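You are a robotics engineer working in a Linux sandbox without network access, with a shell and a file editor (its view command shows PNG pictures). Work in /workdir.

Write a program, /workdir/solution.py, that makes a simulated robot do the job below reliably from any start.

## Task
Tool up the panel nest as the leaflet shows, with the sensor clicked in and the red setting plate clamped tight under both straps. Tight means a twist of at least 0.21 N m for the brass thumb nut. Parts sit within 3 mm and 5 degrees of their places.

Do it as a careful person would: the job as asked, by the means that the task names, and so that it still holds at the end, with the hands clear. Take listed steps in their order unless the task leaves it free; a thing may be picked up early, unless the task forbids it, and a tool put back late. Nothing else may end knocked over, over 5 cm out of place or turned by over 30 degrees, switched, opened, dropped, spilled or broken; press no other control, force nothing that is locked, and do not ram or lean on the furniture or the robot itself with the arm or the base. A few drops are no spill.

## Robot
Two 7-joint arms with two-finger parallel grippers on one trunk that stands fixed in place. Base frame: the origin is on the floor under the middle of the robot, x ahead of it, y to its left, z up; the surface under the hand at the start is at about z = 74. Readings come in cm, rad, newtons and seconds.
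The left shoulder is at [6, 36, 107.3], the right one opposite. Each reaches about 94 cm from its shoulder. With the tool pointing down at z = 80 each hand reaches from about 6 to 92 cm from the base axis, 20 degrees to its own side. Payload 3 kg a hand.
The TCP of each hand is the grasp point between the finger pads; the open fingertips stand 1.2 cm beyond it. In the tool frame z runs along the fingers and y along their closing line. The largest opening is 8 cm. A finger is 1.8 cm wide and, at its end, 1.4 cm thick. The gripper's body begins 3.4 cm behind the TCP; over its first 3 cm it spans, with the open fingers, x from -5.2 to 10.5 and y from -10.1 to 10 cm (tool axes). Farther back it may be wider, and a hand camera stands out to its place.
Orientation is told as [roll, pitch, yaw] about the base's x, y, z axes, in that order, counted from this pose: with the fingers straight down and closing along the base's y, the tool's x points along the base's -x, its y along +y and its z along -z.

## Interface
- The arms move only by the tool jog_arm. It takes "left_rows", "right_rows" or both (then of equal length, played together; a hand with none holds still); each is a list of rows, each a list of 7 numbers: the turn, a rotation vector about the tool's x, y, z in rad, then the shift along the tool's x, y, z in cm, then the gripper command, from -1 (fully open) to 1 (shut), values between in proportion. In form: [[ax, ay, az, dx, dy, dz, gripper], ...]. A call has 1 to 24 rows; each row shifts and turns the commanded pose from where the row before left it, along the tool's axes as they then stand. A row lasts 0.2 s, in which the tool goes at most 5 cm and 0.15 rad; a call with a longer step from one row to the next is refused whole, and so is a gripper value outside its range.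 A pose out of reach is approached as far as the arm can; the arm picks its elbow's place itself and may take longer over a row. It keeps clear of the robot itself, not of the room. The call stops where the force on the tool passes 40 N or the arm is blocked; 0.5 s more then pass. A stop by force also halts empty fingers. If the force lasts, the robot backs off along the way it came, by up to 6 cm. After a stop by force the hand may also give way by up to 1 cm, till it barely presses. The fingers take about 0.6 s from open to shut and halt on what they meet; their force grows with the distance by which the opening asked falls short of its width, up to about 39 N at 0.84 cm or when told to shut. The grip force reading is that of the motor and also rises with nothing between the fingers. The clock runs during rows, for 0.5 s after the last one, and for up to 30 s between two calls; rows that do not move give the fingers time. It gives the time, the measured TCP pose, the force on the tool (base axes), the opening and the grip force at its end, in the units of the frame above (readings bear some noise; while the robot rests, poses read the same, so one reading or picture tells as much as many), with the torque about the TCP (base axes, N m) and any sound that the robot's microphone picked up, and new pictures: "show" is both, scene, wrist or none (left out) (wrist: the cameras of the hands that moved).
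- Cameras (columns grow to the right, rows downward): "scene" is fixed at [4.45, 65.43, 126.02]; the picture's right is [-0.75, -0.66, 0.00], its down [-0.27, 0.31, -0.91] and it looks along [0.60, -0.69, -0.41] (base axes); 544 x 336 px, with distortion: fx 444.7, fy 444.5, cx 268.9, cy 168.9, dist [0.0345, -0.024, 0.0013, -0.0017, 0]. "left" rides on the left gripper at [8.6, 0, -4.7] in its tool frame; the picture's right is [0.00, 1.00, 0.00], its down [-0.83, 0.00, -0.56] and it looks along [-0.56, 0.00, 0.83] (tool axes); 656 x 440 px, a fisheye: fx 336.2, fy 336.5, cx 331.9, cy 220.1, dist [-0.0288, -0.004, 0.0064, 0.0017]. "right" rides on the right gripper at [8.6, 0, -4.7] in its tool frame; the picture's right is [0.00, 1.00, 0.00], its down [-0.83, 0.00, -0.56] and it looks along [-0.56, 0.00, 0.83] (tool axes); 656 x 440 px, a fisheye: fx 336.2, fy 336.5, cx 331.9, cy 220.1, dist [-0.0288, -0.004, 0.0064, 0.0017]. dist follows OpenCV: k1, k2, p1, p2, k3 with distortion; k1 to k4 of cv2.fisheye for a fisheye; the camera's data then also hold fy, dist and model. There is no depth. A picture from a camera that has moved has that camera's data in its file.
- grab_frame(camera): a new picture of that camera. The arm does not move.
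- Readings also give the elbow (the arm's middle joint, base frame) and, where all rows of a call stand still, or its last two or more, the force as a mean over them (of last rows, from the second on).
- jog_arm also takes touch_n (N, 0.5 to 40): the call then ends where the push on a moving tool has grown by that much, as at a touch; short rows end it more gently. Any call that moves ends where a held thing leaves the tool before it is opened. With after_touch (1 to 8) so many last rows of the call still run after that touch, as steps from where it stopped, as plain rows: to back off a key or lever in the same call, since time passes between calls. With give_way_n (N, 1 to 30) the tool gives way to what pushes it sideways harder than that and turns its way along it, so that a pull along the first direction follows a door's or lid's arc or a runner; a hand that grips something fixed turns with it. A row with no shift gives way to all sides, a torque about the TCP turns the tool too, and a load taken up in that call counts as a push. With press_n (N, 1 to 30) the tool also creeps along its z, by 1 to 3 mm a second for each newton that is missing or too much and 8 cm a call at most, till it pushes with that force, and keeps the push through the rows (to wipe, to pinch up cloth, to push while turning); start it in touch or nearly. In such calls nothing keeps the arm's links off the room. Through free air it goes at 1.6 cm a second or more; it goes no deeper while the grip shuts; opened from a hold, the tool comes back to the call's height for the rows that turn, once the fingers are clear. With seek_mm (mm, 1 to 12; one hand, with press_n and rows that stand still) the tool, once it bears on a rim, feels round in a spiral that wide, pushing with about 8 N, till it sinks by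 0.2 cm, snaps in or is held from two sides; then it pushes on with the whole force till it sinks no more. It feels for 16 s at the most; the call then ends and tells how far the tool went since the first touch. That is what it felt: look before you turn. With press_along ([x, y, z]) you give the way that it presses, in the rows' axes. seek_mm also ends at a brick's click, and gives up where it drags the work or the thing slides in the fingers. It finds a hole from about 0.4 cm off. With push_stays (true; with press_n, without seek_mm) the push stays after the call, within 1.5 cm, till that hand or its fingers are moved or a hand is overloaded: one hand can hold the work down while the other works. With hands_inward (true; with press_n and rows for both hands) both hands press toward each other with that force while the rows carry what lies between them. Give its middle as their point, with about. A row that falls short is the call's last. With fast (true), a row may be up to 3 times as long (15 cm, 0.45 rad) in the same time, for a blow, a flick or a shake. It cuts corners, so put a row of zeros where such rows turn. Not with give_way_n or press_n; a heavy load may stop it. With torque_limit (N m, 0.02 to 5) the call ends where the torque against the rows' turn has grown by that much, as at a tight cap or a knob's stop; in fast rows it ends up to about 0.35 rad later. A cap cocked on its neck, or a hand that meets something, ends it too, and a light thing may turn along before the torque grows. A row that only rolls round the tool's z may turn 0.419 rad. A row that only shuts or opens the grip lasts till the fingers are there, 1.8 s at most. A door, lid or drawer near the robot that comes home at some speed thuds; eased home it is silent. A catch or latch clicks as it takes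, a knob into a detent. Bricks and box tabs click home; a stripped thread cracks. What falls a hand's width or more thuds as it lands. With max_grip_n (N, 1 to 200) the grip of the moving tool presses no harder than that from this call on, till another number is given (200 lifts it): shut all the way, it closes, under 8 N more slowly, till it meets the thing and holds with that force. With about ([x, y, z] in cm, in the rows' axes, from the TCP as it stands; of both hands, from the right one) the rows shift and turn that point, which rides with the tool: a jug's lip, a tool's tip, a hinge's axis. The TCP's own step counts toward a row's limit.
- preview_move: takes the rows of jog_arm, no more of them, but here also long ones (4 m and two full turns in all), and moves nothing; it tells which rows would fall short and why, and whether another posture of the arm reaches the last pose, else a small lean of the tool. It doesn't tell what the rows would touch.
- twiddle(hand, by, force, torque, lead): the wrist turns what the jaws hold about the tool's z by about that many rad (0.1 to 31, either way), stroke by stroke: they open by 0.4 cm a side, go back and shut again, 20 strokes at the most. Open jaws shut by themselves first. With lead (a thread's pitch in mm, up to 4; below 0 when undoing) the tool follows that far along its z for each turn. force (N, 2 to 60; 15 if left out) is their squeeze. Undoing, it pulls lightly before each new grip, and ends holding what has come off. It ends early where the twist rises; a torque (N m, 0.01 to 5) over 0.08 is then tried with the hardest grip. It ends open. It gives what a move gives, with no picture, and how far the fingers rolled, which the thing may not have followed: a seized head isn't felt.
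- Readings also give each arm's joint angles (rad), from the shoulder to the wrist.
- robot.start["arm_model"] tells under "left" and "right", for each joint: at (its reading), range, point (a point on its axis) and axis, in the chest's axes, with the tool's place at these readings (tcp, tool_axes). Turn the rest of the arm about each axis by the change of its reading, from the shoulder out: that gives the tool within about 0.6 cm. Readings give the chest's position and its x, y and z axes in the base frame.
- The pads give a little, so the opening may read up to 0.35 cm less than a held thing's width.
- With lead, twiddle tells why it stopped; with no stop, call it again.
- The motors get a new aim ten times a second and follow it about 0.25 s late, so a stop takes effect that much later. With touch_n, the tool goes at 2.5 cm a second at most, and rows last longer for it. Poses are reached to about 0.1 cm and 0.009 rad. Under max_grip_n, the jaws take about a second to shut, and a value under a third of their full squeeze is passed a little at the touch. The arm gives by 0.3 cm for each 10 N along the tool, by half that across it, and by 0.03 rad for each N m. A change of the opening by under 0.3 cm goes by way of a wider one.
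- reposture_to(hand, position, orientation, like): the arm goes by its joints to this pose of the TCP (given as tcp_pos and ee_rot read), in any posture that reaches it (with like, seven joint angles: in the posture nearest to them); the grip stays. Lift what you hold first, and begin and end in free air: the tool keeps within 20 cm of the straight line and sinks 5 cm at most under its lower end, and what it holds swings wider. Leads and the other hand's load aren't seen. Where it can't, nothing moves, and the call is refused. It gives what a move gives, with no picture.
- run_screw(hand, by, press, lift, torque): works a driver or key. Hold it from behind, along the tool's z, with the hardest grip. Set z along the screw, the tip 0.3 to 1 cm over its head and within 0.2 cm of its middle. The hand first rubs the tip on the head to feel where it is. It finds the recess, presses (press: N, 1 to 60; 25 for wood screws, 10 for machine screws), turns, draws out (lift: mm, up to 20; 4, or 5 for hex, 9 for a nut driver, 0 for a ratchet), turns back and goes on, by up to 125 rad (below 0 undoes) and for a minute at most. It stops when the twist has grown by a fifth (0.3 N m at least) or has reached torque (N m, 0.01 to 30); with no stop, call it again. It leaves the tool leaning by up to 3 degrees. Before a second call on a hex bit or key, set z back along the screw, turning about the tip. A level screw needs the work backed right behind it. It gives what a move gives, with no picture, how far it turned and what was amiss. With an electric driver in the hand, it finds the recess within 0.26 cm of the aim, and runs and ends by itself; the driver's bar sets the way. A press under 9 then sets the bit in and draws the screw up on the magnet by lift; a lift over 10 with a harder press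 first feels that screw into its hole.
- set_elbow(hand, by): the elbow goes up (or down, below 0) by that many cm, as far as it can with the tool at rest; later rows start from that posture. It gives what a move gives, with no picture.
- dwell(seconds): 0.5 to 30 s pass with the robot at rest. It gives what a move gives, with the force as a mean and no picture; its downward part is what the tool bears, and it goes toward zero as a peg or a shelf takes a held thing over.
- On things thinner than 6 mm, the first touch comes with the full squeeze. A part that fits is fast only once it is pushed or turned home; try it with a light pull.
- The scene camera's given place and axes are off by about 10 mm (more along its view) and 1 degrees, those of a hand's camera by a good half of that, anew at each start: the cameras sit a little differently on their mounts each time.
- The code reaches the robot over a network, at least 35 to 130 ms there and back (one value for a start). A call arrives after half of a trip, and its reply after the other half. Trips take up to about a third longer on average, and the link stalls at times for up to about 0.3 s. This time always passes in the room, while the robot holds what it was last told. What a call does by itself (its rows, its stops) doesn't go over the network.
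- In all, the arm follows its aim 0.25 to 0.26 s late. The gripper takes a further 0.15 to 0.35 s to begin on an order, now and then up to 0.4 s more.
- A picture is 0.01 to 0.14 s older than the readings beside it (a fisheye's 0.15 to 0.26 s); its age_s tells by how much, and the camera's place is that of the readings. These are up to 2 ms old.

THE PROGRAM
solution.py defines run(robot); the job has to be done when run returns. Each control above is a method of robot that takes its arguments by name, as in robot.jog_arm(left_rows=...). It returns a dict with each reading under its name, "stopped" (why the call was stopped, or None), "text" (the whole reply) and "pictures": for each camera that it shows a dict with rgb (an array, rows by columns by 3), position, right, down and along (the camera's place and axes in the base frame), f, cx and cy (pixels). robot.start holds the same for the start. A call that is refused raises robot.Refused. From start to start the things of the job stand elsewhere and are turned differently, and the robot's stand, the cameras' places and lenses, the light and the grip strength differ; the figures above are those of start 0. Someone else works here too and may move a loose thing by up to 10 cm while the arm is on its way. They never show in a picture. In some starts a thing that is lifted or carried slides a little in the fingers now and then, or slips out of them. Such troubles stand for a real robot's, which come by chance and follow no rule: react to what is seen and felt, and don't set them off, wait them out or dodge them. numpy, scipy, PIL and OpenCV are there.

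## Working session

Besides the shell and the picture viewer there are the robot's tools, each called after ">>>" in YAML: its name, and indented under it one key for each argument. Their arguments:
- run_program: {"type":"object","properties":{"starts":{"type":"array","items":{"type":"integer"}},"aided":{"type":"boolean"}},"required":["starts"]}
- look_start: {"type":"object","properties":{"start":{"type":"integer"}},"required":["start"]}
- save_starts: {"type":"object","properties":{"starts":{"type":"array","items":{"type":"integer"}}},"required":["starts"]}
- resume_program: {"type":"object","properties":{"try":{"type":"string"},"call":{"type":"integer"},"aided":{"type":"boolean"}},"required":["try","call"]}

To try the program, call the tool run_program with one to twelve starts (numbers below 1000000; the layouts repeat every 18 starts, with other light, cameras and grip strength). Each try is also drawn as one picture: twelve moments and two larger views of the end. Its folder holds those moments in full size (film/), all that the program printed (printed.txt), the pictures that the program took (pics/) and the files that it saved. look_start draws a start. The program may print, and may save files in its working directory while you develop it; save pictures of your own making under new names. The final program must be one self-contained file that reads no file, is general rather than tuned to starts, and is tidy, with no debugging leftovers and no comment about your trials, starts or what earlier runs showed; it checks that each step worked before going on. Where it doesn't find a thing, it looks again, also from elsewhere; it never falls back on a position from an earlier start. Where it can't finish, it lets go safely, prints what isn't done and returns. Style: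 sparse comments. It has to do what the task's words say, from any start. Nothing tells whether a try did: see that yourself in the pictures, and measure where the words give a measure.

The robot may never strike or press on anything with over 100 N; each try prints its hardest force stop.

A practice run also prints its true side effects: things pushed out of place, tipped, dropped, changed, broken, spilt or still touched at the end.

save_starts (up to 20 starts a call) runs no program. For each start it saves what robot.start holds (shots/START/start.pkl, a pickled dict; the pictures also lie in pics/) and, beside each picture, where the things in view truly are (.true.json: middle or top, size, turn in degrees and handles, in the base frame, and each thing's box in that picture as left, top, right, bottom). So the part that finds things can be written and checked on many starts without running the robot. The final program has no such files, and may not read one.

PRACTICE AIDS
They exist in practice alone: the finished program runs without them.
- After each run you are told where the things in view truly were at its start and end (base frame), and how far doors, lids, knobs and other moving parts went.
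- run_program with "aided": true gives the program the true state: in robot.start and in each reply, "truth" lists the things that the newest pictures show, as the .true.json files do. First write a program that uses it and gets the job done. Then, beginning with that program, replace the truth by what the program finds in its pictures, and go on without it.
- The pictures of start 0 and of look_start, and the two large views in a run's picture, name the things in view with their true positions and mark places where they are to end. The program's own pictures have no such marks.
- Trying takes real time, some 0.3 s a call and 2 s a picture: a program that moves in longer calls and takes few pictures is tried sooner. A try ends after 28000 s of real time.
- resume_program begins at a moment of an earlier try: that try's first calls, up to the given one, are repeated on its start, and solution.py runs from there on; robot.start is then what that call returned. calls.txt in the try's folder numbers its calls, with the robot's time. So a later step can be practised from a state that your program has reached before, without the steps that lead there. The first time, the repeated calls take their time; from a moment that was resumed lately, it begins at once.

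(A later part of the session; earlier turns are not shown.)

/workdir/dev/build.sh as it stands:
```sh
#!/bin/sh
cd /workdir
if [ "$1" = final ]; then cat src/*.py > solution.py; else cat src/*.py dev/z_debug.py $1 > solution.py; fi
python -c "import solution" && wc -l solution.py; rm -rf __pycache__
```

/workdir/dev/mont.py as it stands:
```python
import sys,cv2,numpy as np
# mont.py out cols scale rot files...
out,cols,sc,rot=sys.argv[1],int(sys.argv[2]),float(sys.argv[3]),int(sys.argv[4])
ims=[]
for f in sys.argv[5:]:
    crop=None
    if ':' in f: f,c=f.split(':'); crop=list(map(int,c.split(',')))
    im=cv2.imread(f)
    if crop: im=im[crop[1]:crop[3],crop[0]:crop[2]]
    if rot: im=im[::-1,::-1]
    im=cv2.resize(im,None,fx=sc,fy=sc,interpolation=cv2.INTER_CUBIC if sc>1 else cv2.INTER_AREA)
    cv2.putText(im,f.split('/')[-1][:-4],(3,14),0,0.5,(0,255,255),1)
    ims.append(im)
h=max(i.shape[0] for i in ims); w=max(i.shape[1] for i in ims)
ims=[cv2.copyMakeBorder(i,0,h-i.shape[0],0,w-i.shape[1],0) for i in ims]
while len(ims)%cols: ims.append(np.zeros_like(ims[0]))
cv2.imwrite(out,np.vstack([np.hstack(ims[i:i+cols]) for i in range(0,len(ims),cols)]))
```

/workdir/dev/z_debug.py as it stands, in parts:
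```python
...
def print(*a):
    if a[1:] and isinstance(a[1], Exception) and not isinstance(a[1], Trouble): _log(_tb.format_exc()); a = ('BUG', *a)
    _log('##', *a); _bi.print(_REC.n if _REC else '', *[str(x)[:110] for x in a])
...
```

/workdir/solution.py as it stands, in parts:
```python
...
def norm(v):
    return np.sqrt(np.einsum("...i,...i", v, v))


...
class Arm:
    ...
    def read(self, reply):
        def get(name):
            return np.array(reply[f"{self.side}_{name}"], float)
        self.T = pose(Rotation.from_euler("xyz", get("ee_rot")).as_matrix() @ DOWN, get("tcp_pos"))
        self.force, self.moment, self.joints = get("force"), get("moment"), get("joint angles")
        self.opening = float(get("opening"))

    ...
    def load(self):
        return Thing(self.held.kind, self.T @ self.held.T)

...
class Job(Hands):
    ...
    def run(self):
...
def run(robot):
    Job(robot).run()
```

>>> run_program:
  starts: [1056,1057,1058,1059,1060,1061,1062,1066,1067]

```text
start 1056: the program ran to its end; ended at 1449 s after 607 calls; force stops 0; side effects: none; picture: runs/024_start1056/film.png
truly, at the start (base frame, cm): lifter shoe middle [73.4, 17.0, 75.2], turned -154.0 degrees; corner locator middle [44.9, 17.7, 75.4], turned -1.0 degrees; lifter shoe middle [58.8, 14.3, 75.1], turned 31.0 degrees; corner locator middle [72.6, 3.3, 75.4], turned 42.0 degrees; lifter shoe middle [66.8, 46.0, 75.2], turned 147.0 degrees; corner locator middle [79.5, 42.0, 75.4], turned -110.0 degrees; lifter shoe middle [57.5, 41.5, 75.2], turned -52.0 degrees; corner locator middle [49.9, 24.5, 75.4], turned 156.0 degrees; setting plate middle [57.2, -26.1, 75.7], turned 88.0 degrees; clamp riser middle [72.1, 12.9, 75.1], turned 52.0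 degrees; strap clamp middle [70.2, -31.2, 74.5], turned 136.0 degrees; clamp riser middle [39.4, -17.6, 75.1], turned -124.0 degrees; strap clamp middle [73.0, -42.0, 74.5], turned 163.0 degrees; gloss sensor middle [74.2, 22.6, 75.0], turned 63.0 degrees; brass thumb nut middle [71.4, -12.1, 74.9], turned 59.0 degrees; brass thumb nut middle [50.1, -41.6, 74.9], turned 55.0 degrees
truly, at the end (base frame, cm): lifter shoe middle [62.0, 3.4, 76.0], turned -121.0 degrees; corner locator middle [64.3, -5.8, 76.5], turned -90.0 degrees; lifter shoe middle [62.0, -3.4, 76.0], turned -176.0 degrees; corner locator middle [64.2, 5.7, 76.5], turned 0.0 degrees; lifter shoe middle [58.0, 3.4, 76.0], turned 36.0 degrees; corner locator middle [55.8, 5.8, 76.5], turned 90.0 degrees; lifter shoe middle [58.0, -3.4, 76.0], turned -80.0 degrees; corner locator middle [55.7, -5.7, 76.5], turned 180.0 degrees; setting plate middle [60.0, 0.0, 78.8], turned 90.0 degrees; clamp riser middle [60.0, 9.5, 77.1], turned -75.0 degrees; strap clamp middle [59.9, 7.8, 78.6], turned 90.0 degrees; clamp riser middle [60.0, -9.5, 77.1], turned -83.0 degrees; strap clamp middle [60.0, -8.0, 78.6], turned -92.0 degrees; gloss sensor middle [60.0, 0.0, 76.0], turned 87.0 degrees; brass thumb nut middle [60.0, 9.5, 80.0], turned 35.0 degrees; brass thumb nut middle [60.0, -9.5, 80.0], turned 41.0 degrees
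The nest is tooled up and clamped.

start 1057: the program ran to its end; ended at 1422 s after 581 calls; force stops 0; side effects: none; picture: runs/024_start1057/film.png
truly, at the start (base frame, cm): lifter shoe middle [51.0, 26.8, 75.2], turned 132.0 degrees; corner locator middle [75.0, 45.5, 75.7], turned 80.0 degrees; lifter shoe middle [60.1, 30.0, 75.2], turned 103.0 degrees; corner locator middle [51.3, 46.9, 75.4], turned 77.0 degrees; lifter shoe middle [78.6, 38.2, 75.1], turned -173.0 degrees; corner locator middle [80.1, 30.2, 75.4], turned 10.0 degrees; lifter shoe middle [89.7, 31.4, 75.2], turned -87.0 degrees; corner locator middle [79.7, 16.4, 75.4], turned -88.0 degrees; setting plate middle [75.1, -12.6, 75.7], turned 62.0 degrees; clamp riser middle [56.1, -28.4, 75.1], turned 180.0 degrees; strap clamp middle [90.1, -24.2, 74.5], turned -124.0 degrees; clamp riser middle [55.1, -11.6, 75.1], turned 124.0 degrees; strap clamp middle [54.7, -37.3, 74.5], turned 17.0 degrees; gloss sensor middle [80.2, 7.2, 75.0], turned -164.0 degrees; brass thumb nut middle [67.3, -47.8, 74.9], turned 132.0 degrees; brass thumb nut middle [84.1, -32.6, 74.9], turned 172.0 degrees
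truly, at the end (base frame, cm): corner locator middle [60.7, 10.7, 76.5], turned 90.0 degrees; corner locator middle [60.7, -0.7, 76.5], turned 180.0 degrees; corner locator middle [69.3, 10.8, 76.5], turned 0.0 degrees; corner locator middle [69.2, -0.8, 76.5], turned -90.0 degrees; setting plate middle [65.0, 5.0, 78.8], turned 90.0 degrees; clamp riser middle [65.0, -4.5, 77.1], turned -89.0 degrees; strap clamp middle [65.0, -2.9, 78.6], turned -89.0 degrees; clamp riser middle [65.0, 14.5, 77.1], turned -139.0 degrees; strap clamp middle [65.0, 12.9, 78.6], turned 89.0 degrees; brass thumb nut middle [65.0, -4.5, 80.0], turned 106.0 degrees; brass thumb nut middle [65.0, 14.5, 80.0], turned 148.0 degrees
The nest is tooled up and clamped.

start 1058: the program ran to its end; ended at 1463 s after 587 calls; force stops 0; side effects: none; picture: runs/024_start1058/film.png
truly, at the start (base frame, cm): lifter shoe middle [41.1, 14.1, 75.2], turned 1.0 degrees; corner locator middle [41.3, -1.1, 75.4], turned -152.0 degrees; lifter shoe middle [72.8, 4.8, 75.2], turned 80.0 degrees; corner locator middle [81.1, 16.7, 75.4], turned 65.0 degrees; lifter shoe middle [52.2, 6.0, 75.2], turned -48.0 degrees; corner locator middle [49.1, -11.3, 75.4], turned 123.0 degrees; lifter shoe middle [68.9, -3.7, 75.1], turned -178.0 degrees; corner locator middle [72.7, -2.3, 75.4], turned 88.0 degrees; setting plate middle [67.9, -34.9, 75.7], turned -93.0 degrees; clamp riser middle [68.5, -61.6, 75.1], turned 32.0 degrees; strap clamp middle [71.9, -53.5, 74.5], turned -109.0 degrees; clamp riser middle [44.2, -23.1, 75.1], turned 1.0 degrees; strap clamp middle [51.4, -42.7, 74.5], turned -176.0 degrees; gloss sensor middle [50.5, -16.4, 75.0], turned -6.0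 degrees; brass thumb nut middle [42.6, -14.3, 74.9], turned 18.0 degrees; brass thumb nut middle [48.9, -49.6, 74.9], turned 37.0 degrees
truly, at the end (base frame, cm): lifter shoe middle [62.0, -18.4, 76.0], turned -5.0 degrees; corner locator middle [64.3, -9.3, 76.5], turned 0.0 degrees; lifter shoe middle [58.0, -11.6, 76.0], turned 162.0 degrees; corner locator middle [64.3, -20.7, 76.5], turned -90.0 degrees; lifter shoe middle [58.0, -18.4, 76.0], turned -44.0 degrees; corner locator middle [55.8, -9.2, 76.5], turned 90.0 degrees; lifter shoe middle [62.0, -11.5, 76.0], turned -144.0 degrees; corner locator middle [55.7, -20.7, 76.5], turned 180.0 degrees; setting plate middle [60.0, -15.0, 78.8], turned -90.0 degrees; clamp riser middle [60.0, -24.5, 77.1], turned 37.0 degrees; strap clamp middle [59.9, -7.1, 78.6], turned 90.0 degrees; clamp riser middle [60.0, -5.5, 77.1], turned 95.0 degrees; strap clamp middle [60.0, -22.9, 78.6], turned -90.0 degrees; gloss sensor middle [60.0, -15.0, 76.0], turned 7.0 degrees; brass thumb nut middle [60.0, -5.5, 80.0], turned 0.0 degrees; brass thumb nut middle [60.0, -24.5, 80.0], turned 13.0 degrees
Setback: the thumb nut is no longer where it was
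The nest is tooled up and clamped.

start 1059: the program ran to its end; ended at 1620 s after 647 calls; force stops 1, the hardest at 40 N; side effects: none; picture: runs/024_start1059/film.png
truly, at the start (base frame, cm): lifter shoe middle [67.3, 45.5, 75.1], turned 173.0 degrees; corner locator middle [62.1, 44.9, 75.4], turned -159.0 degrees; lifter shoe middle [49.6, 18.8, 75.2], turned 146.0 degrees; corner locator middle [42.5, 35.6, 75.4], turned 90.0 degrees; lifter shoe middle [69.8, 13.5, 74.8], turned 103.0 degrees; corner locator middle [75.0, 11.8, 75.4], turned -156.0 degrees; lifter shoe middle [51.0, 27.5, 75.1], turned -127.0 degrees; corner locator middle [45.1, 14.5, 75.4], turned -40.0 degrees; setting plate middle [66.3, -33.9, 75.7], turned -11.0 degrees; clamp riser middle [44.2, -34.9, 75.1], turned 13.0 degrees; strap clamp middle [52.0, -16.5, 74.5], turned -27.0 degrees; clamp riser middle [51.8, -22.1, 75.1], turned 42.0 degrees; strap clamp middle [73.4, -6.7, 74.5], turned -47.0 degrees; gloss sensor middle [71.6, 2.0, 75.0], turned -147.0 degrees; brass thumb nut middle [70.4, -20.5, 74.9], turned 34.0 degrees; brass thumb nut middle [74.2, -48.6, 74.9], turned 57.0 degrees
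truly, at the end (base frame, cm): lifter shoe middle [58.0, 3.4, 76.0], turned 3.0 degrees; corner locator middle [64.3, -5.7, 76.5], turned -90.0 degrees; lifter shoe middle [62.0, 3.4, 76.0], turned 89.0 degrees; corner locator middle [55.7, 5.7, 76.5], turned 90.0 degrees; lifter shoe middle [62.0, -3.4, 76.0], turned -169.0 degrees; corner locator middle [55.8, -5.7, 76.5], turned -180.0 degrees; lifter shoe middle [58.0, -3.3, 76.0], turned 56.0 degrees; corner locator middle [64.3, 5.8, 76.5], turned 0.0 degrees; setting plate middle [60.0, 0.0, 78.8], turned 90.0 degrees; clamp riser middle [60.0, -9.5, 77.1], turned -16.0 degrees; strap clamp middle [60.0, 8.0, 78.6], turned 90.0 degrees; clamp riser middle [59.9, 9.5, 77.1], turned 35.0 degrees; strap clamp middle [60.0, -7.9, 78.6], turned -90.0 degrees; gloss sensor middle [60.0, 0.0, 76.0], turned -159.0 degrees; brass thumb nut middle [60.0, 9.5, 80.0], turned 13.0 degrees; brass thumb nut middle [60.0, -9.5, 80.0], turned 48.0 degrees
Setback: the thumb nut is no longer where it was
The nest is tooled up and clamped.

start 1060: the program ran to its end; ended at 1454 s after 601 calls; force stops 0; side effects: none; picture: runs/024_start1060/film.png
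truly, at the start (base frame, cm): lifter shoe middle [51.6, 3.9, 75.1], turned 12.0 degrees; corner locator middle [72.3, 2.1, 75.4], turned -75.0 degrees; lifter shoe middle [56.7, 39.5, 75.2], turned -154.0 degrees; corner locator middle [71.3, 20.6, 75.4], turned -117.0 degrees; lifter shoe middle [72.6, 9.5, 75.2], turned 87.0 degrees; corner locator middle [61.8, 23.8, 75.5], turned -16.0 degrees; lifter shoe middle [69.0, -7.3, 75.2], turned 26.0 degrees; corner locator middle [38.6, 14.7, 75.4], turned -80.0 degrees; setting plate middle [59.6, -31.8, 75.7], turned 112.0 degrees; clamp riser middle [48.7, -11.8, 75.1], turned -52.0 degrees; strap clamp middle [77.6, -42.6, 74.5], turned -74.0 degrees; clamp riser middle [67.9, -47.8, 75.1], turned -82.0 degrees; strap clamp middle [54.7, -46.3, 74.5], turned -151.0 degrees; gloss sensor middle [79.7, 8.2, 75.0], turned -158.0 degrees; brass thumb nut middle [69.8, -28.3, 74.9], turned 15.0 degrees; brass thumb nut middle [45.2, -28.5, 74.9], turned -95.0 degrees
truly, at the end (base frame, cm): lifter shoe middle [58.0, -13.4, 76.0], turned -176.0 degrees; corner locator middle [64.3, -4.3, 76.5], turned 0.0 degrees; lifter shoe middle [62.0, -6.6, 76.0], turned -110.0 degrees; corner locator middle [55.7, -15.7, 76.5], turned -180.0 degrees; lifter shoe middle [62.0, -13.4, 76.0], turned 29.0 degrees; corner locator middle [55.8, -4.2, 76.5], turned 90.0 degrees; lifter shoe middle [58.0, -6.6, 76.0], turned -32.0 degrees; corner locator middle [64.2, -15.8, 76.5], turned -90.0 degrees; setting plate middle [60.0, -10.0, 78.8], turned 90.0 degrees; clamp riser middle [60.0, -0.5, 77.1], turned 44.0 degrees; strap clamp middle [60.0, -2.1, 78.6], turned 90.0 degrees; clamp riser middle [60.0, -19.5, 77.1],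 turned -85.0 degrees; strap clamp middle [60.0, -17.9, 78.6], turned -90.0 degrees; gloss sensor middle [60.0, -10.0, 76.0], turned -160.0 degrees; brass thumb nut middle [60.0, -0.5, 80.0], turned -12.0 degrees; brass thumb nut middle [60.0, -19.5, 80.0], turned -120.0 degrees
The nest is tooled up and clamped.

start 1061: the program ran to its end; ended at 1396 s after 550 calls; force stops 0; side effects: none; picture: runs/024_start1061/film.png
truly, at the start (base frame, cm): lifter shoe middle [46.6, 22.7, 75.2], turned 172.0 degrees; corner locator middle [71.5, 21.0, 75.4], turned 92.0 degrees; lifter shoe middle [76.3, 9.3, 75.2], turned -52.0 degrees; corner locator middle [73.2, 33.8, 75.4], turned -22.0 degrees; lifter shoe middle [54.2, 9.8, 75.2], turned 156.0 degrees; corner locator middle [54.9, 42.7, 75.4], turned 157.0 degrees; lifter shoe middle [47.4, 4.1, 75.2], turned 114.0 degrees; corner locator middle [38.6, 15.4, 75.4], turned -158.0 degrees; setting plate middle [49.0, -27.2, 75.7], turned 16.0 degrees; clamp riser middle [74.4, 0.2, 75.1], turned -35.0 degrees; strap clamp middle [73.1, -37.5, 74.5], turned 65.0 degrees; clamp riser middle [47.6, -3.1, 75.1], turned 81.0 degrees; strap clamp middle [64.6, -50.5, 74.5], turned -154.0 degrees; gloss sensor middle [68.6, -14.8, 75.0], turned -138.0 degrees; brass thumb nut middle [73.7, -8.8, 74.9], turned 78.0 degrees; brass thumb nut middle [67.1, -40.3, 74.9], turned -162.0 degrees
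truly, at the end (base frame, cm): lifter shoe middle [62.0, -8.4, 76.0], turned 124.0 degrees; corner locator middle [55.7, 0.8, 76.5], turned 90.0 degrees; lifter shoe middle [62.0, -1.5, 76.0], turned -60.0 degrees; corner locator middle [64.2, 0.8, 76.5], turned 0.0 degrees; lifter shoe middle [58.0, -8.4, 76.0], turned 153.0 degrees; corner locator middle [64.3, -10.7, 76.5], turned -90.0 degrees; lifter shoe middle [58.0, -1.6, 76.0], turned -172.0 degrees; corner locator middle [55.7, -10.7, 76.5], turned -180.0 degrees; setting plate middle [60.0, -5.0, 78.8], turned 90.0 degrees; clamp riser middle [60.1, -14.5, 77.1], turned 49.0 degrees; strap clamp middle [60.0, 2.9, 78.6], turned 90.0 degrees; clamp riser middle [60.0, 4.6, 77.1], turned 95.0 degrees; strap clamp middle [60.0, -12.9, 78.6], turned -90.0 degrees; gloss sensor middle [60.0, -5.0, 76.0], turned -102.0 degrees; brass thumb nut middle [60.0, 4.5, 80.0], turned 51.0 degrees; brass thumb nut middle [60.0, -14.5, 80.0], turned 174.0 degrees
The nest is tooled up and clamped.

start 1062: the program ran to its end; ended at 1359 s after 567 calls; force stops 0; side effects: none; picture: runs/024_start1062/film.png
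truly, at the start (base frame, cm): lifter shoe middle [56.4, 22.0, 75.2], turned 165.0 degrees; corner locator middle [66.3, 16.2, 75.4], turned -98.0 degrees; lifter shoe middle [53.2, 16.9, 75.2], turned 135.0 degrees; corner locator middle [59.6, 10.0, 75.4], turned 85.0 degrees; lifter shoe middle [49.8, -3.2, 75.2], turned 96.0 degrees; corner locator middle [88.9, 22.6, 75.4], turned 1.0 degrees; lifter shoe middle [81.1, 7.7, 75.2], turned -16.0 degrees; corner locator middle [52.1, 2.0, 75.4], turned 167.0 degrees; setting plate middle [74.4, -35.2, 75.7], turned -6.0 degrees; clamp riser middle [64.3, -27.8, 75.1], turned -135.0 degrees; strap clamp middle [51.5, -15.1, 74.5], turned -16.0 degrees; clamp riser middle [77.3, -6.8, 75.1], turned 163.0 degrees; strap clamp middle [60.5, -44.4, 74.5], turned 13.0 degrees; gloss sensor middle [75.1, 40.3, 75.0], turned -154.0 degrees; brass thumb nut middle [78.8, -21.2, 74.9], turned 123.0 degrees; brass thumb nut middle [78.3, -44.4, 74.9], turned -71.0 degrees
truly, at the end (base frame, cm): lifter shoe middle [67.0, -1.5, 76.0], turned 175.0 degrees; corner locator middle [69.3, -10.7, 76.5], turned -90.0 degrees; lifter shoe middle [63.0, -8.4, 76.0], turned -157.0 degrees; corner locator middle [60.7, 0.8, 76.5], turned 90.0 degrees; lifter shoe middle [63.0, -1.6, 76.0], turned 45.0 degrees; corner locator middle [69.2, 0.8, 76.5], turned -1.0 degrees; lifter shoe middle [67.0, -8.4, 76.0], turned -42.0 degrees; corner locator middle [60.7, -10.7, 76.5], turned -180.0 degrees; setting plate middle [65.0, -5.0, 78.8], turned 90.0 degrees; clamp riser middle [65.0, -14.5, 77.1], turned -139.0 degrees; strap clamp middle [64.9, -12.9, 78.6], turned -90.0 degrees; clamp riser middle [65.0, 4.5, 77.1], turned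 86.0 degrees; strap clamp middle [65.0, 2.9, 78.6], turned 90.0 degrees; gloss sensor middle [65.0, -5.0, 76.0], turned -135.0 degrees; brass thumb nut middle [65.0, 4.5, 80.0], turned 107.0 degrees; brass thumb nut middle [65.0, -14.5, 80.0], turned -95.0 degrees
The nest is tooled up and clamped.

start 1066: the program ran to its end; ended at 1469 s after 637 calls; force stops 0; side effects: none; picture: runs/024_start1066/film.png
truly, at the start (base frame, cm): lifter shoe middle [51.9, 21.0, 75.2], turned 56.0 degrees; corner locator middle [69.3, 48.4, 75.4], turned -119.0 degrees; lifter shoe middle [77.9, 23.0, 75.2], turned -124.0 degrees; corner locator middle [77.1, 7.4, 75.4], turned 131.0 degrees; lifter shoe middle [52.8, -3.3, 75.2], turned -39.0 degrees; corner locator middle [58.2, 34.2, 75.4], turned 17.0 degrees; lifter shoe middle [70.8, 45.6, 75.1], turned 165.0 degrees; corner locator middle [75.4, -4.0, 75.4], turned 83.0 degrees; setting plate middle [47.4, -18.6, 75.7], turned 74.0 degrees; clamp riser middle [75.1, -14.0, 75.1], turned -121.0 degrees; strap clamp middle [84.2, -41.0, 74.5], turned -73.0 degrees; clamp riser middle [49.2, 1.7, 75.1], turned 38.0 degrees; strap clamp middle [66.6, -23.4, 74.5], turned 112.0 degrees; gloss sensor middle [49.2, 11.6, 75.0], turned 173.0 degrees; brass thumb nut middle [58.1, -37.4, 74.9], turned -146.0 degrees; brass thumb nut middle [58.7, -23.7, 74.9], turned 14.0 degrees
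truly, at the end (base frame, cm): lifter shoe middle [63.0, -3.3, 76.0], turned 55.0 degrees; corner locator middle [60.7, -5.7, 76.5], turned 180.0 degrees; lifter shoe middle [63.0, 3.4, 76.0], turned 141.0 degrees; corner locator middle [69.2, 5.8, 76.5], turned 0.0 degrees; lifter shoe middle [67.0, 3.5, 76.0], turned 3.0 degrees; corner locator middle [69.2, -5.7, 76.5], turned -90.0 degrees; lifter shoe middle [67.0, -3.4, 76.0], turned 113.0 degrees; corner locator middle [60.7, 5.8, 76.5], turned 90.0 degrees; setting plate middle [65.0, 0.0, 78.8], turned 90.0 degrees; clamp riser middle [65.0, -9.4, 77.1], turned -53.0 degrees; strap clamp middle [65.1, -7.9, 78.6], turned -90.0 degrees; clamp riser middle [65.0, 9.5, 77.1], turned 89.0 degrees; strap clamp middle [65.1, 8.0, 78.6], turned 90.0 degrees; gloss sensor middle [65.0, 0.0, 76.0], turned -170.0 degrees; brass thumb nut middle [65.0, -9.5, 80.0], turned -159.0 degrees; brass thumb nut middle [65.0, 9.5, 80.0], turned -16.0 degrees
Setback: the strap clamp was not seen in its place
Setback: the thumb nut is no longer where it was
The nest is tooled up and clamped.

start 1067: the program ran to its end; ended at 1655 s after 654 calls; force stops 0; side effects: none; picture: runs/024_start1067/film.png
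truly, at the start (base frame, cm): lifter shoe middle [69.9, 26.1, 75.1], turned -127.0 degrees; corner locator middle [82.9, -2.2, 75.4], turned 25.0 degrees; lifter shoe middle [48.3, 4.8, 75.2], turned 2.0 degrees; corner locator middle [53.6, 18.0, 75.4], turned -84.0 degrees; lifter shoe middle [84.0, 8.7, 75.2], turned -1.0 degrees; corner locator middle [80.9, 1.4, 75.4], turned -171.0 degrees; lifter shoe middle [58.5, -11.7, 75.2], turned 116.0 degrees; corner locator middle [81.6, -11.3, 75.4], turned 111.0 degrees; setting plate middle [74.7, -31.6, 75.7], turned 177.0 degrees; clamp riser middle [59.1, -46.3, 75.1], turned -16.0 degrees; strap clamp middle [71.5, -52.0, 74.5], turned -121.0 degrees; clamp riser middle [58.0, -17.4, 75.1], turned -165.0 degrees; strap clamp middle [91.5, -38.3, 74.5], turned 79.0 degrees; gloss sensor middle [83.3, 27.2, 75.0], turned 63.0 degrees; brass thumb nut middle [59.8, -25.8, 74.9], turned -126.0 degrees; brass thumb nut middle [81.0, -59.9, 74.9], turned 133.0 degrees
truly, at the end (base frame, cm): lifter shoe middle [72.0, -13.4, 76.0], turned 99.0 degrees; corner locator middle [74.3, -15.8, 76.5], turned -90.0 degrees; lifter shoe middle [68.0, -6.6, 76.0], turned 24.0 degrees; corner locator middle [65.7, -15.7, 76.5], turned -180.0 degrees; lifter shoe middle [68.0, -13.4, 76.0], turned -42.0 degrees; corner locator middle [74.3, -4.2, 76.6], turned 0.0 degrees; lifter shoe middle [72.0, -6.6, 76.0], turned 113.0 degrees; corner locator middle [65.7, -4.2, 76.6], turned 90.0 degrees; setting plate middle [70.0, -9.9, 78.8], turned -90.0 degrees; clamp riser middle [70.0, -19.5, 77.1], turned -30.0 degrees; strap clamp middle [70.0, -17.9, 78.6], turned -90.0 degrees; clamp riser middle [70.0, -0.5, 77.1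], turned -168.0 degrees; strap clamp middle [70.0, -2.0, 78.6], turned 90.0 degrees; gloss sensor middle [70.0, -10.0, 76.0], turned 37.0 degrees; brass thumb nut middle [70.0, -0.5, 80.0], turned -141.0 degrees; brass thumb nut middle [70.0, -19.5, 80.0], turned 117.0 degrees
Setback: the corner locator sits badly in the fingers
The nest is tooled up and clamped.
```

```bash
cd /workdir && md5sum solution.py; awk '{ $1="";$2=""; print }' runs/024_start1059/calls.txt | sort | uniq -c; python - <<'E'
import glob,json,numpy as np,subprocess,cv2
def under(r,nest):
    best=None
    for f in sorted(glob.glob(f'runs/{r}/pics/*.json')):
        if 'true' in f or 'scene' in f: continue
        d=json.load(open(f)); v=np.array([*nest,77])-d['position']; q=np.array([v@d[k] for k in('right','down','along')])
        t=np.arctan2(np.hypot(*q[:2]),q[2]); px=(q[:2]/np.hypot(*q[:2])*t*336+(332,220)).astype(int)
        if 16<np.linalg.norm(v)<24 and 60<px[1]<260 and 100<px[0]<560:
            b,g,rr=cv2.imread(f[:-4]+'png')[px[1]-25:px[1]+25,px[0]-25:px[0]+25].astype(float).transpose(2,0,1)
            if (rr>2*g).mean()<0.05: best=f[:-4]+'png'
    return best
fs=[under('023_start1054',(60,10)),under('024_start1057',(65,5)),under('017_start1018',(60,10))]; print(fs)
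subprocess.run(['python','dev/mont.py','/tmp/under.png','3','0.8','0',*fs])
E
python dev/mont.py /tmp/a59.png 10 0.28 0 $(ls runs/024_start1059/pics/*.png | sed -n 20,89p)
```

```text
20a6749c24fe7431bb9d858b2e72cd19  solution.py
    630   s jog_arm
      6   s reposture_to
     11   s twiddle
['runs/023_start1054/pics/361_left.png', 'runs/024_start1057/pics/367_left.png', 'runs/017_start1018/pics/363_left.png']
```

View /tmp/under.png

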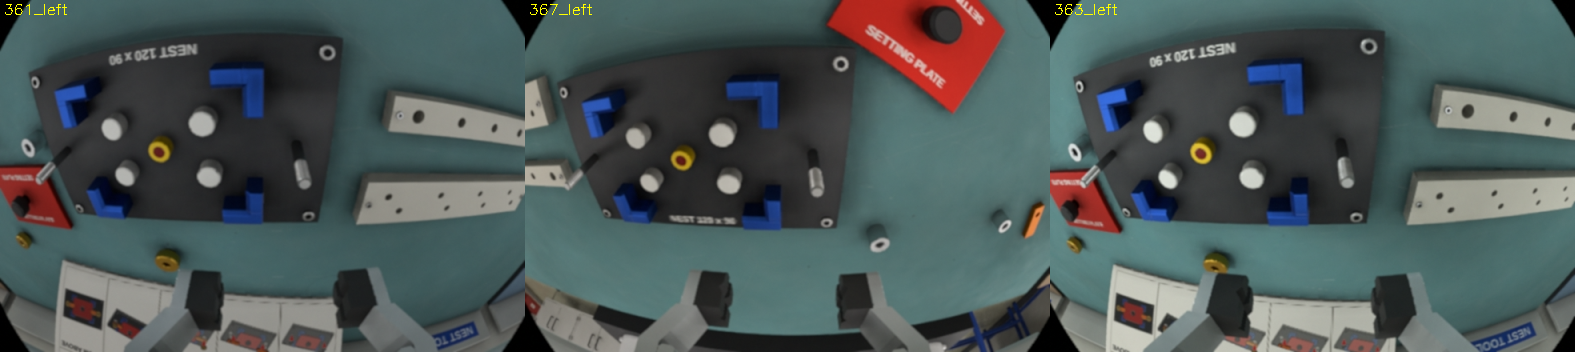

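View /workdir/runs/024_start1059/film.png

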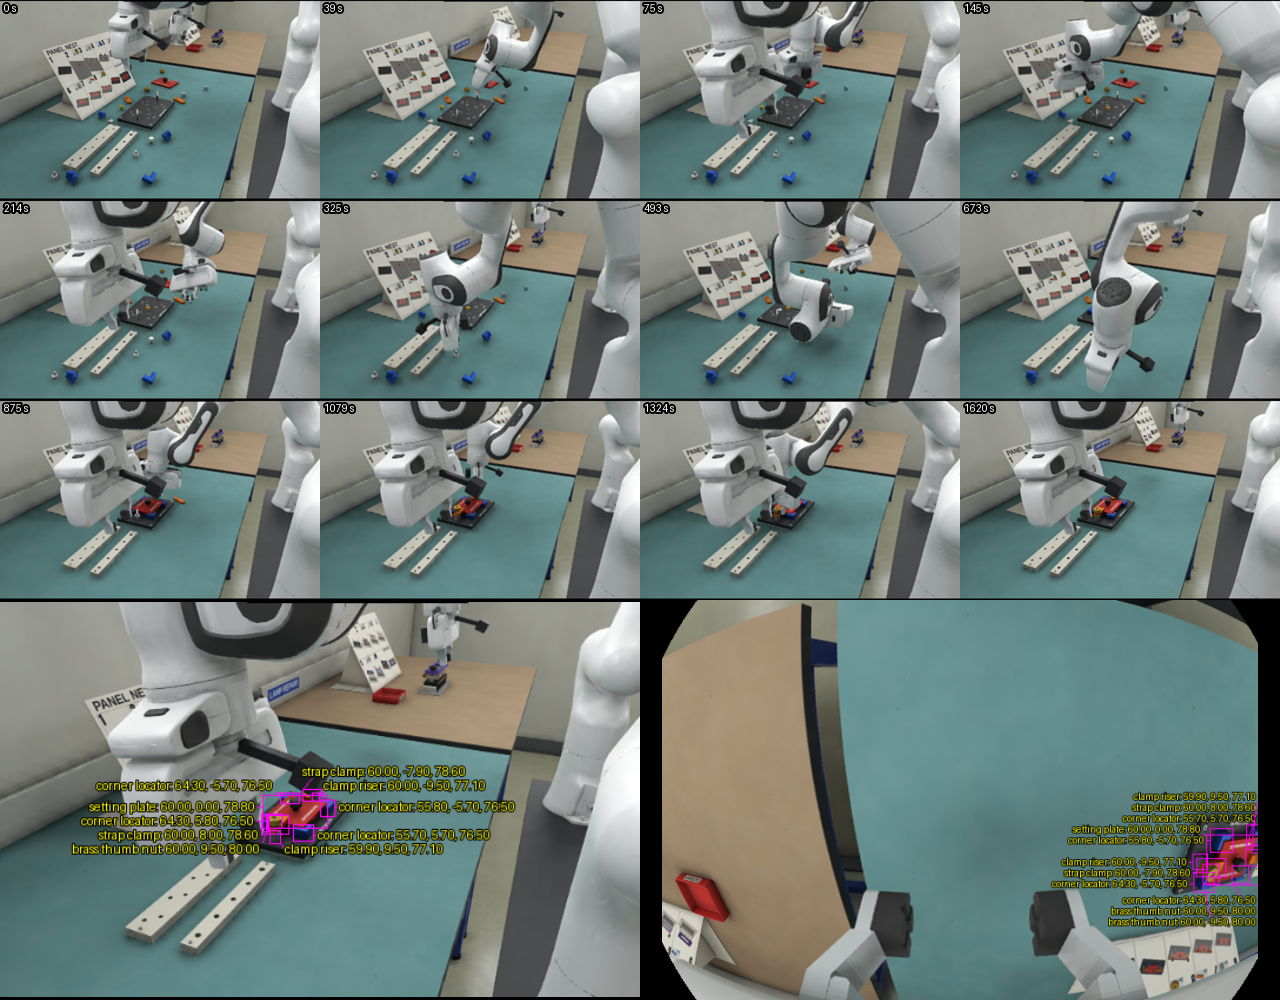

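```bash
cd /workdir && dev/build.sh
```

```text
1833 solution.py
```

>>> run_program:
  starts: [1059,1066,1067]
  aided: true

```text
start 1059: the program ran to its end; ended at 1709 s after 682 calls; force stops 0; side effects: none; picture: runs/025_start1059/film.png
truly, at the start (base frame, cm): lifter shoe middle [67.3, 45.5, 75.1], turned 173.0 degrees; corner locator middle [62.1, 44.9, 75.4], turned -159.0 degrees; lifter shoe middle [49.6, 18.8, 75.2], turned 146.0 degrees; corner locator middle [42.5, 35.6, 75.4], turned 90.0 degrees; lifter shoe middle [69.8, 13.5, 74.8], turned 103.0 degrees; corner locator middle [75.0, 11.8, 75.4], turned -156.0 degrees; lifter shoe middle [51.0, 27.5, 75.1], turned -127.0 degrees; corner locator middle [45.1, 14.5, 75.4], turned -40.0 degrees; setting plate middle [66.3, -33.9, 75.7], turned -11.0 degrees; clamp riser middle [44.2, -34.9, 75.1], turned 13.0 degrees; strap clamp middle [52.0, -16.5, 74.5], turned -27.0 degrees; clamp riser middle [51.8, -22.1, 75.1], turned 42.0 degrees; strap clamp middle [73.4, -6.7, 74.5], turned -47.0 degrees; gloss sensor middle [71.6, 2.0, 75.0], turned -147.0 degrees; brass thumb nut middle [70.4, -20.5, 74.9], turned 34.0 degrees; brass thumb nut middle [74.2, -48.6, 74.9], turned 57.0 degrees
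truly, at the end (base frame, cm): lifter shoe middle [58.0, -3.4, 76.0], turned -67.0 degrees; corner locator middle [64.3, -5.7, 76.5], turned -90.0 degrees; lifter shoe middle [58.0, 3.4, 76.0], turned 88.0 degrees; corner locator middle [55.7, 5.8, 76.5], turned 90.0 degrees; lifter shoe middle [62.0, 3.4, 76.0], turned 165.0 degrees; corner locator middle [55.7, -5.7, 76.5], turned -180.0 degrees; lifter shoe middle [62.0, -3.3, 76.0], turned -14.0 degrees; corner locator middle [64.2, 5.8, 76.5], turned 0.0 degrees; setting plate middle [59.9, 0.0, 78.8], turned 90.0 degrees; clamp riser middle [60.0, 9.5, 77.1], turned 97.0 degrees; strap clamp middle [60.0, 8.0, 78.6], turned 89.0 degrees; clamp riser middle [60.0, -9.4, 77.1], turned 43.0 degrees; strap clamp middle [60.0, -7.9, 78.6], turned -88.0 degrees; gloss sensor middle [60.0, 0.0, 76.0], turned -154.0 degrees; brass thumb nut middle [60.0, 9.5, 80.0], turned 14.0 degrees; brass thumb nut middle [60.0, -9.5, 80.0], turned 28.0 degrees
80 Setback: the lifter shoe is no longer where it was
682 The nest is tooled up and clamped.

start 1066: the program ran to its end; ended at 1672 s after 700 calls; force stops 0; side effects: none; picture: runs/025_start1066/film.png
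truly, at the start (base frame, cm): lifter shoe middle [51.9, 21.0, 75.2], turned 56.0 degrees; corner locator middle [69.3, 48.4, 75.4], turned -119.0 degrees; lifter shoe middle [77.9, 23.0, 75.2], turned -124.0 degrees; corner locator middle [77.1, 7.4, 75.4], turned 131.0 degrees; lifter shoe middle [52.8, -3.3, 75.2], turned -39.0 degrees; corner locator middle [58.2, 34.2, 75.4], turned 17.0 degrees; lifter shoe middle [70.8, 45.6, 75.1], turned 165.0 degrees; corner locator middle [75.4, -4.0, 75.4], turned 83.0 degrees; setting plate middle [47.4, -18.6, 75.7], turned 74.0 degrees; clamp riser middle [75.1, -14.0, 75.1], turned -121.0 degrees; strap clamp middle [84.2, -41.0, 74.5], turned -73.0 degrees; clamp riser middle [49.2, 1.7, 75.1], turned 38.0 degrees; strap clamp middle [66.6, -23.4, 74.5], turned 112.0 degrees; gloss sensor middle [49.2, 11.6, 75.0], turned 173.0 degrees; brass thumb nut middle [58.1, -37.4, 74.9], turned -146.0 degrees; brass thumb nut middle [58.7, -23.7, 74.9], turned 14.0 degrees
truly, at the end (base frame, cm): lifter shoe middle [63.0, -3.4, 76.0], turned 49.0 degrees; corner locator middle [60.8, -5.7, 76.5], turned -180.0 degrees; corner locator middle [69.2, 5.8, 76.5], turned 0.0 degrees; corner locator middle [69.3, -5.7, 76.5], turned -90.0 degrees; corner locator middle [60.7, 5.8, 76.5], turned 90.0 degrees; setting plate middle [65.0, 0.0, 78.8], turned 90.0 degrees; clamp riser middle [65.0, -9.5, 77.1], turned -123.0 degrees; strap clamp middle [64.9, -7.9, 78.6], turned -90.0 degrees; clamp riser middle [65.0, 9.5, 77.1], turned 41.0 degrees; strap clamp middle [64.9, 7.9, 78.6], turned 90.0 degrees; brass thumb nut middle [65.0, -9.5, 80.0], turned -174.0 degrees; brass thumb nut middle [65.0, 9.5, 80.0], turned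 -7.0 degrees
313 Setback: the corner locator slipped out of the fingers
334 Setback: the corner locator is no longer where it was
700 The nest is tooled up and clamped.

start 1067: the program ran to its end; ended at 1640 s after 670 calls; force stops 0; side effects: none; picture: runs/025_start1067/film.png
truly, at the start (base frame, cm): lifter shoe middle [69.9, 26.1, 75.1], turned -127.0 degrees; corner locator middle [82.9, -2.2, 75.4], turned 25.0 degrees; lifter shoe middle [48.3, 4.8, 75.2], turned 2.0 degrees; corner locator middle [53.6, 18.0, 75.4], turned -84.0 degrees; lifter shoe middle [84.0, 8.7, 75.2], turned -1.0 degrees; corner locator middle [80.9, 1.4, 75.4], turned -171.0 degrees; lifter shoe middle [58.5, -11.7, 75.2], turned 116.0 degrees; corner locator middle [81.6, -11.3, 75.4], turned 111.0 degrees; setting plate middle [74.7, -31.6, 75.7], turned 177.0 degrees; clamp riser middle [59.1, -46.3, 75.1], turned -16.0 degrees; strap clamp middle [71.5, -52.0, 74.5], turned -121.0 degrees; clamp riser middle [58.0, -17.4, 75.1], turned -165.0 degrees; strap clamp middle [91.5, -38.3, 74.5], turned 79.0 degrees; gloss sensor middle [83.3, 27.2, 75.0], turned 63.0 degrees; brass thumb nut middle [59.8, -25.8, 74.9], turned -126.0 degrees; brass thumb nut middle [81.0, -59.9, 74.9], turned 133.0 degrees
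truly, at the end (base frame, cm): lifter shoe middle [68.0, -13.4, 76.0], turned 16.0 degrees; corner locator middle [74.3, -15.8, 76.5], turned -90.0 degrees; lifter shoe middle [68.0, -6.6, 76.0], turned -18.0 degrees; corner locator middle [74.3, -4.2, 76.5], turned 0.0 degrees; lifter shoe middle [72.0, -13.4, 76.0], turned -5.0 degrees; corner locator middle [65.7, -15.8, 76.5], turned 180.0 degrees; lifter shoe middle [72.0, -6.6, 76.0], turned 164.0 degrees; corner locator middle [65.7, -4.2, 76.5], turned 90.0 degrees; setting plate middle [70.1, -10.1, 78.8], turned -90.0 degrees; clamp riser middle [70.0, -19.5, 77.1], turned -11.0 degrees; strap clamp middle [69.9, -17.9, 78.6], turned -90.0 degrees; clamp riser middle [70.0, -0.5, 77.1], turned -90.0 degrees; strap clamp middle [69.9, -2.2, 78.6], turned 90.0 degrees; gloss sensor middle [70.0, -10.0, 76.0], turned 106.0 degrees; brass thumb nut middle [70.0, -0.5, 80.0], turned -145.0 degrees; brass thumb nut middle [70.0, -19.5, 80.0], turned 118.0 degrees
373 Setback: the setting plate slipped out of the fingers
670 The nest is tooled up and clamped.
```

```bash
cd /workdir && cp /tmp/final_v2.py solution.py && md5sum solution.py; R=$(ls -d runs/*_start1059 | tail -1); echo $R; grep -nE 'stopped' $R/log.txt | grep -v 'changed by as much\|twist at the wrist' | cut -c1-420
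```

```text
20a6749c24fe7431bb9d858b2e72cd19  solution.py
runs/025_start1059
230:155 313s R 5r {'press_n': 8, 'seek_mm': 4} [61.98  3.28 77.5 ] [-0.01 -0.    1.58] F [1. 2. 0.] Mz -0.03 o 1.58 the right tool went since the first touch: [-0.06, -0.07, 0.01]|stopped in row 5 (right hand): it sank and bears again, or is held from two sides; the commanded pose is now the measured one
347:236 491s R 5r {'press_n': 8, 'seek_mm': 4} [61.97 -3.32 77.41] [-0.   -0.01 -1.05] F [-0. -1.  1.] Mz -0.01 o 1.55 the right tool went since the first touch: [0.0, 0.06, 0.0]|stopped in row 5 (right hand): it sank and bears again, or is held from two sides; the commanded pose is now the measured one
464:318 660s R 5r {'press_n': 8, 'seek_mm': 4} [55.   -5.79 78.01] [-0.01 -0.02 -0.01] F [0. 1. 0.] Mz -0.02 o 2.94 the right tool went since the first touch: [-0.08, -0.03, -0.9]|stopped in row 5 (right hand): it sank and bears again, or is held from two sides; the commanded pose is now the measured one
542:374 751s L 5r {'press_n': 8, 'seek_mm': 4} [55.18  5.75 78.13] [ 0.01  0.21 -0.01] F [-0.  1.  2.] Mz -0.01 o 2.92 the left tool went since the first touch: [0.06, -0.03, 0.01]|stopped in row 5 (left hand): it sank and bears again, or is held from two sides; the commanded pose is now the measured one
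625:434 856s R 5r {'press_n': 8, 'seek_mm': 4} [59.84  0.01 79.95] [-0.01 -0.    1.81] F [ 2.  2. -1.] Mz -0.05 o 2.54 the right tool went since the first touch: [-0.14, -0.18, -0.15]|stopped in row 5 (right hand): it sank and bears again, or is held from two sides; the commanded pose is now the measured one
680:474 920s R 5r {'press_n': 8, 'seek_mm': 4} [60.02 -9.48 77.84] [-0.    0.    1.26] F [-0. -1.  1.] Mz 0.0 o 1.92 the right tool went since the first touch: [-0.08, -0.02, -4.46]|stopped in row 5 (right hand): it sank and bears again, or is held from two sides; the commanded pose is now the measured one
717:500 968s R 5r {'press_n': 8, 'seek_mm': 4} [60.01  9.44 77.89] [0.   0.   1.41] F [-0.  1.  1.] Mz 0.02 o 1.9 the right tool went since the first touch: [-0.04, -0.08, -0.02]|stopped in row 5 (right hand): it sank and bears again, or is held from two sides; the commanded pose is now the measured one
799:559 1074s R 5r {'press_n': 8, 'seek_mm': 4} [60.01  7.07 79.66] [ 0.   -0.    1.55] F [-1. -0.  0.] Mz 0.02 o 1.9 the right tool went since the first touch: [0.06, 0.08, 0.01]|stopped in row 5 (right hand): it sank and bears again, or is held from two sides; the commanded pose is now the measured one
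880:617 1183s R 5r {'press_n': 8, 'seek_mm': 4} [60.02 -9.57 81.61] [0.01 0.   1.93] F [-1. -1.  0.] Mz -0.01 o 2.73 the right tool went since the first touch: [0.0, 0.01, -0.02]|stopped in row 5 (right hand): it sank and bears again, or is held from two sides; the commanded pose is now the measured one
```

```bash
cd /workdir && md5sum solution.py /tmp/final_v2.py && wc -l solution.py && python3 -c "import ast;ast.parse(open('solution.py').read());print('parses')" && grep -n "open(\|truth\|imwrite\|pickle" solution.py | head
```

```text
20a6749c24fe7431bb9d858b2e72cd19  solution.py
20a6749c24fe7431bb9d858b2e72cd19  /tmp/final_v2.py
1767 solution.py
parses
```

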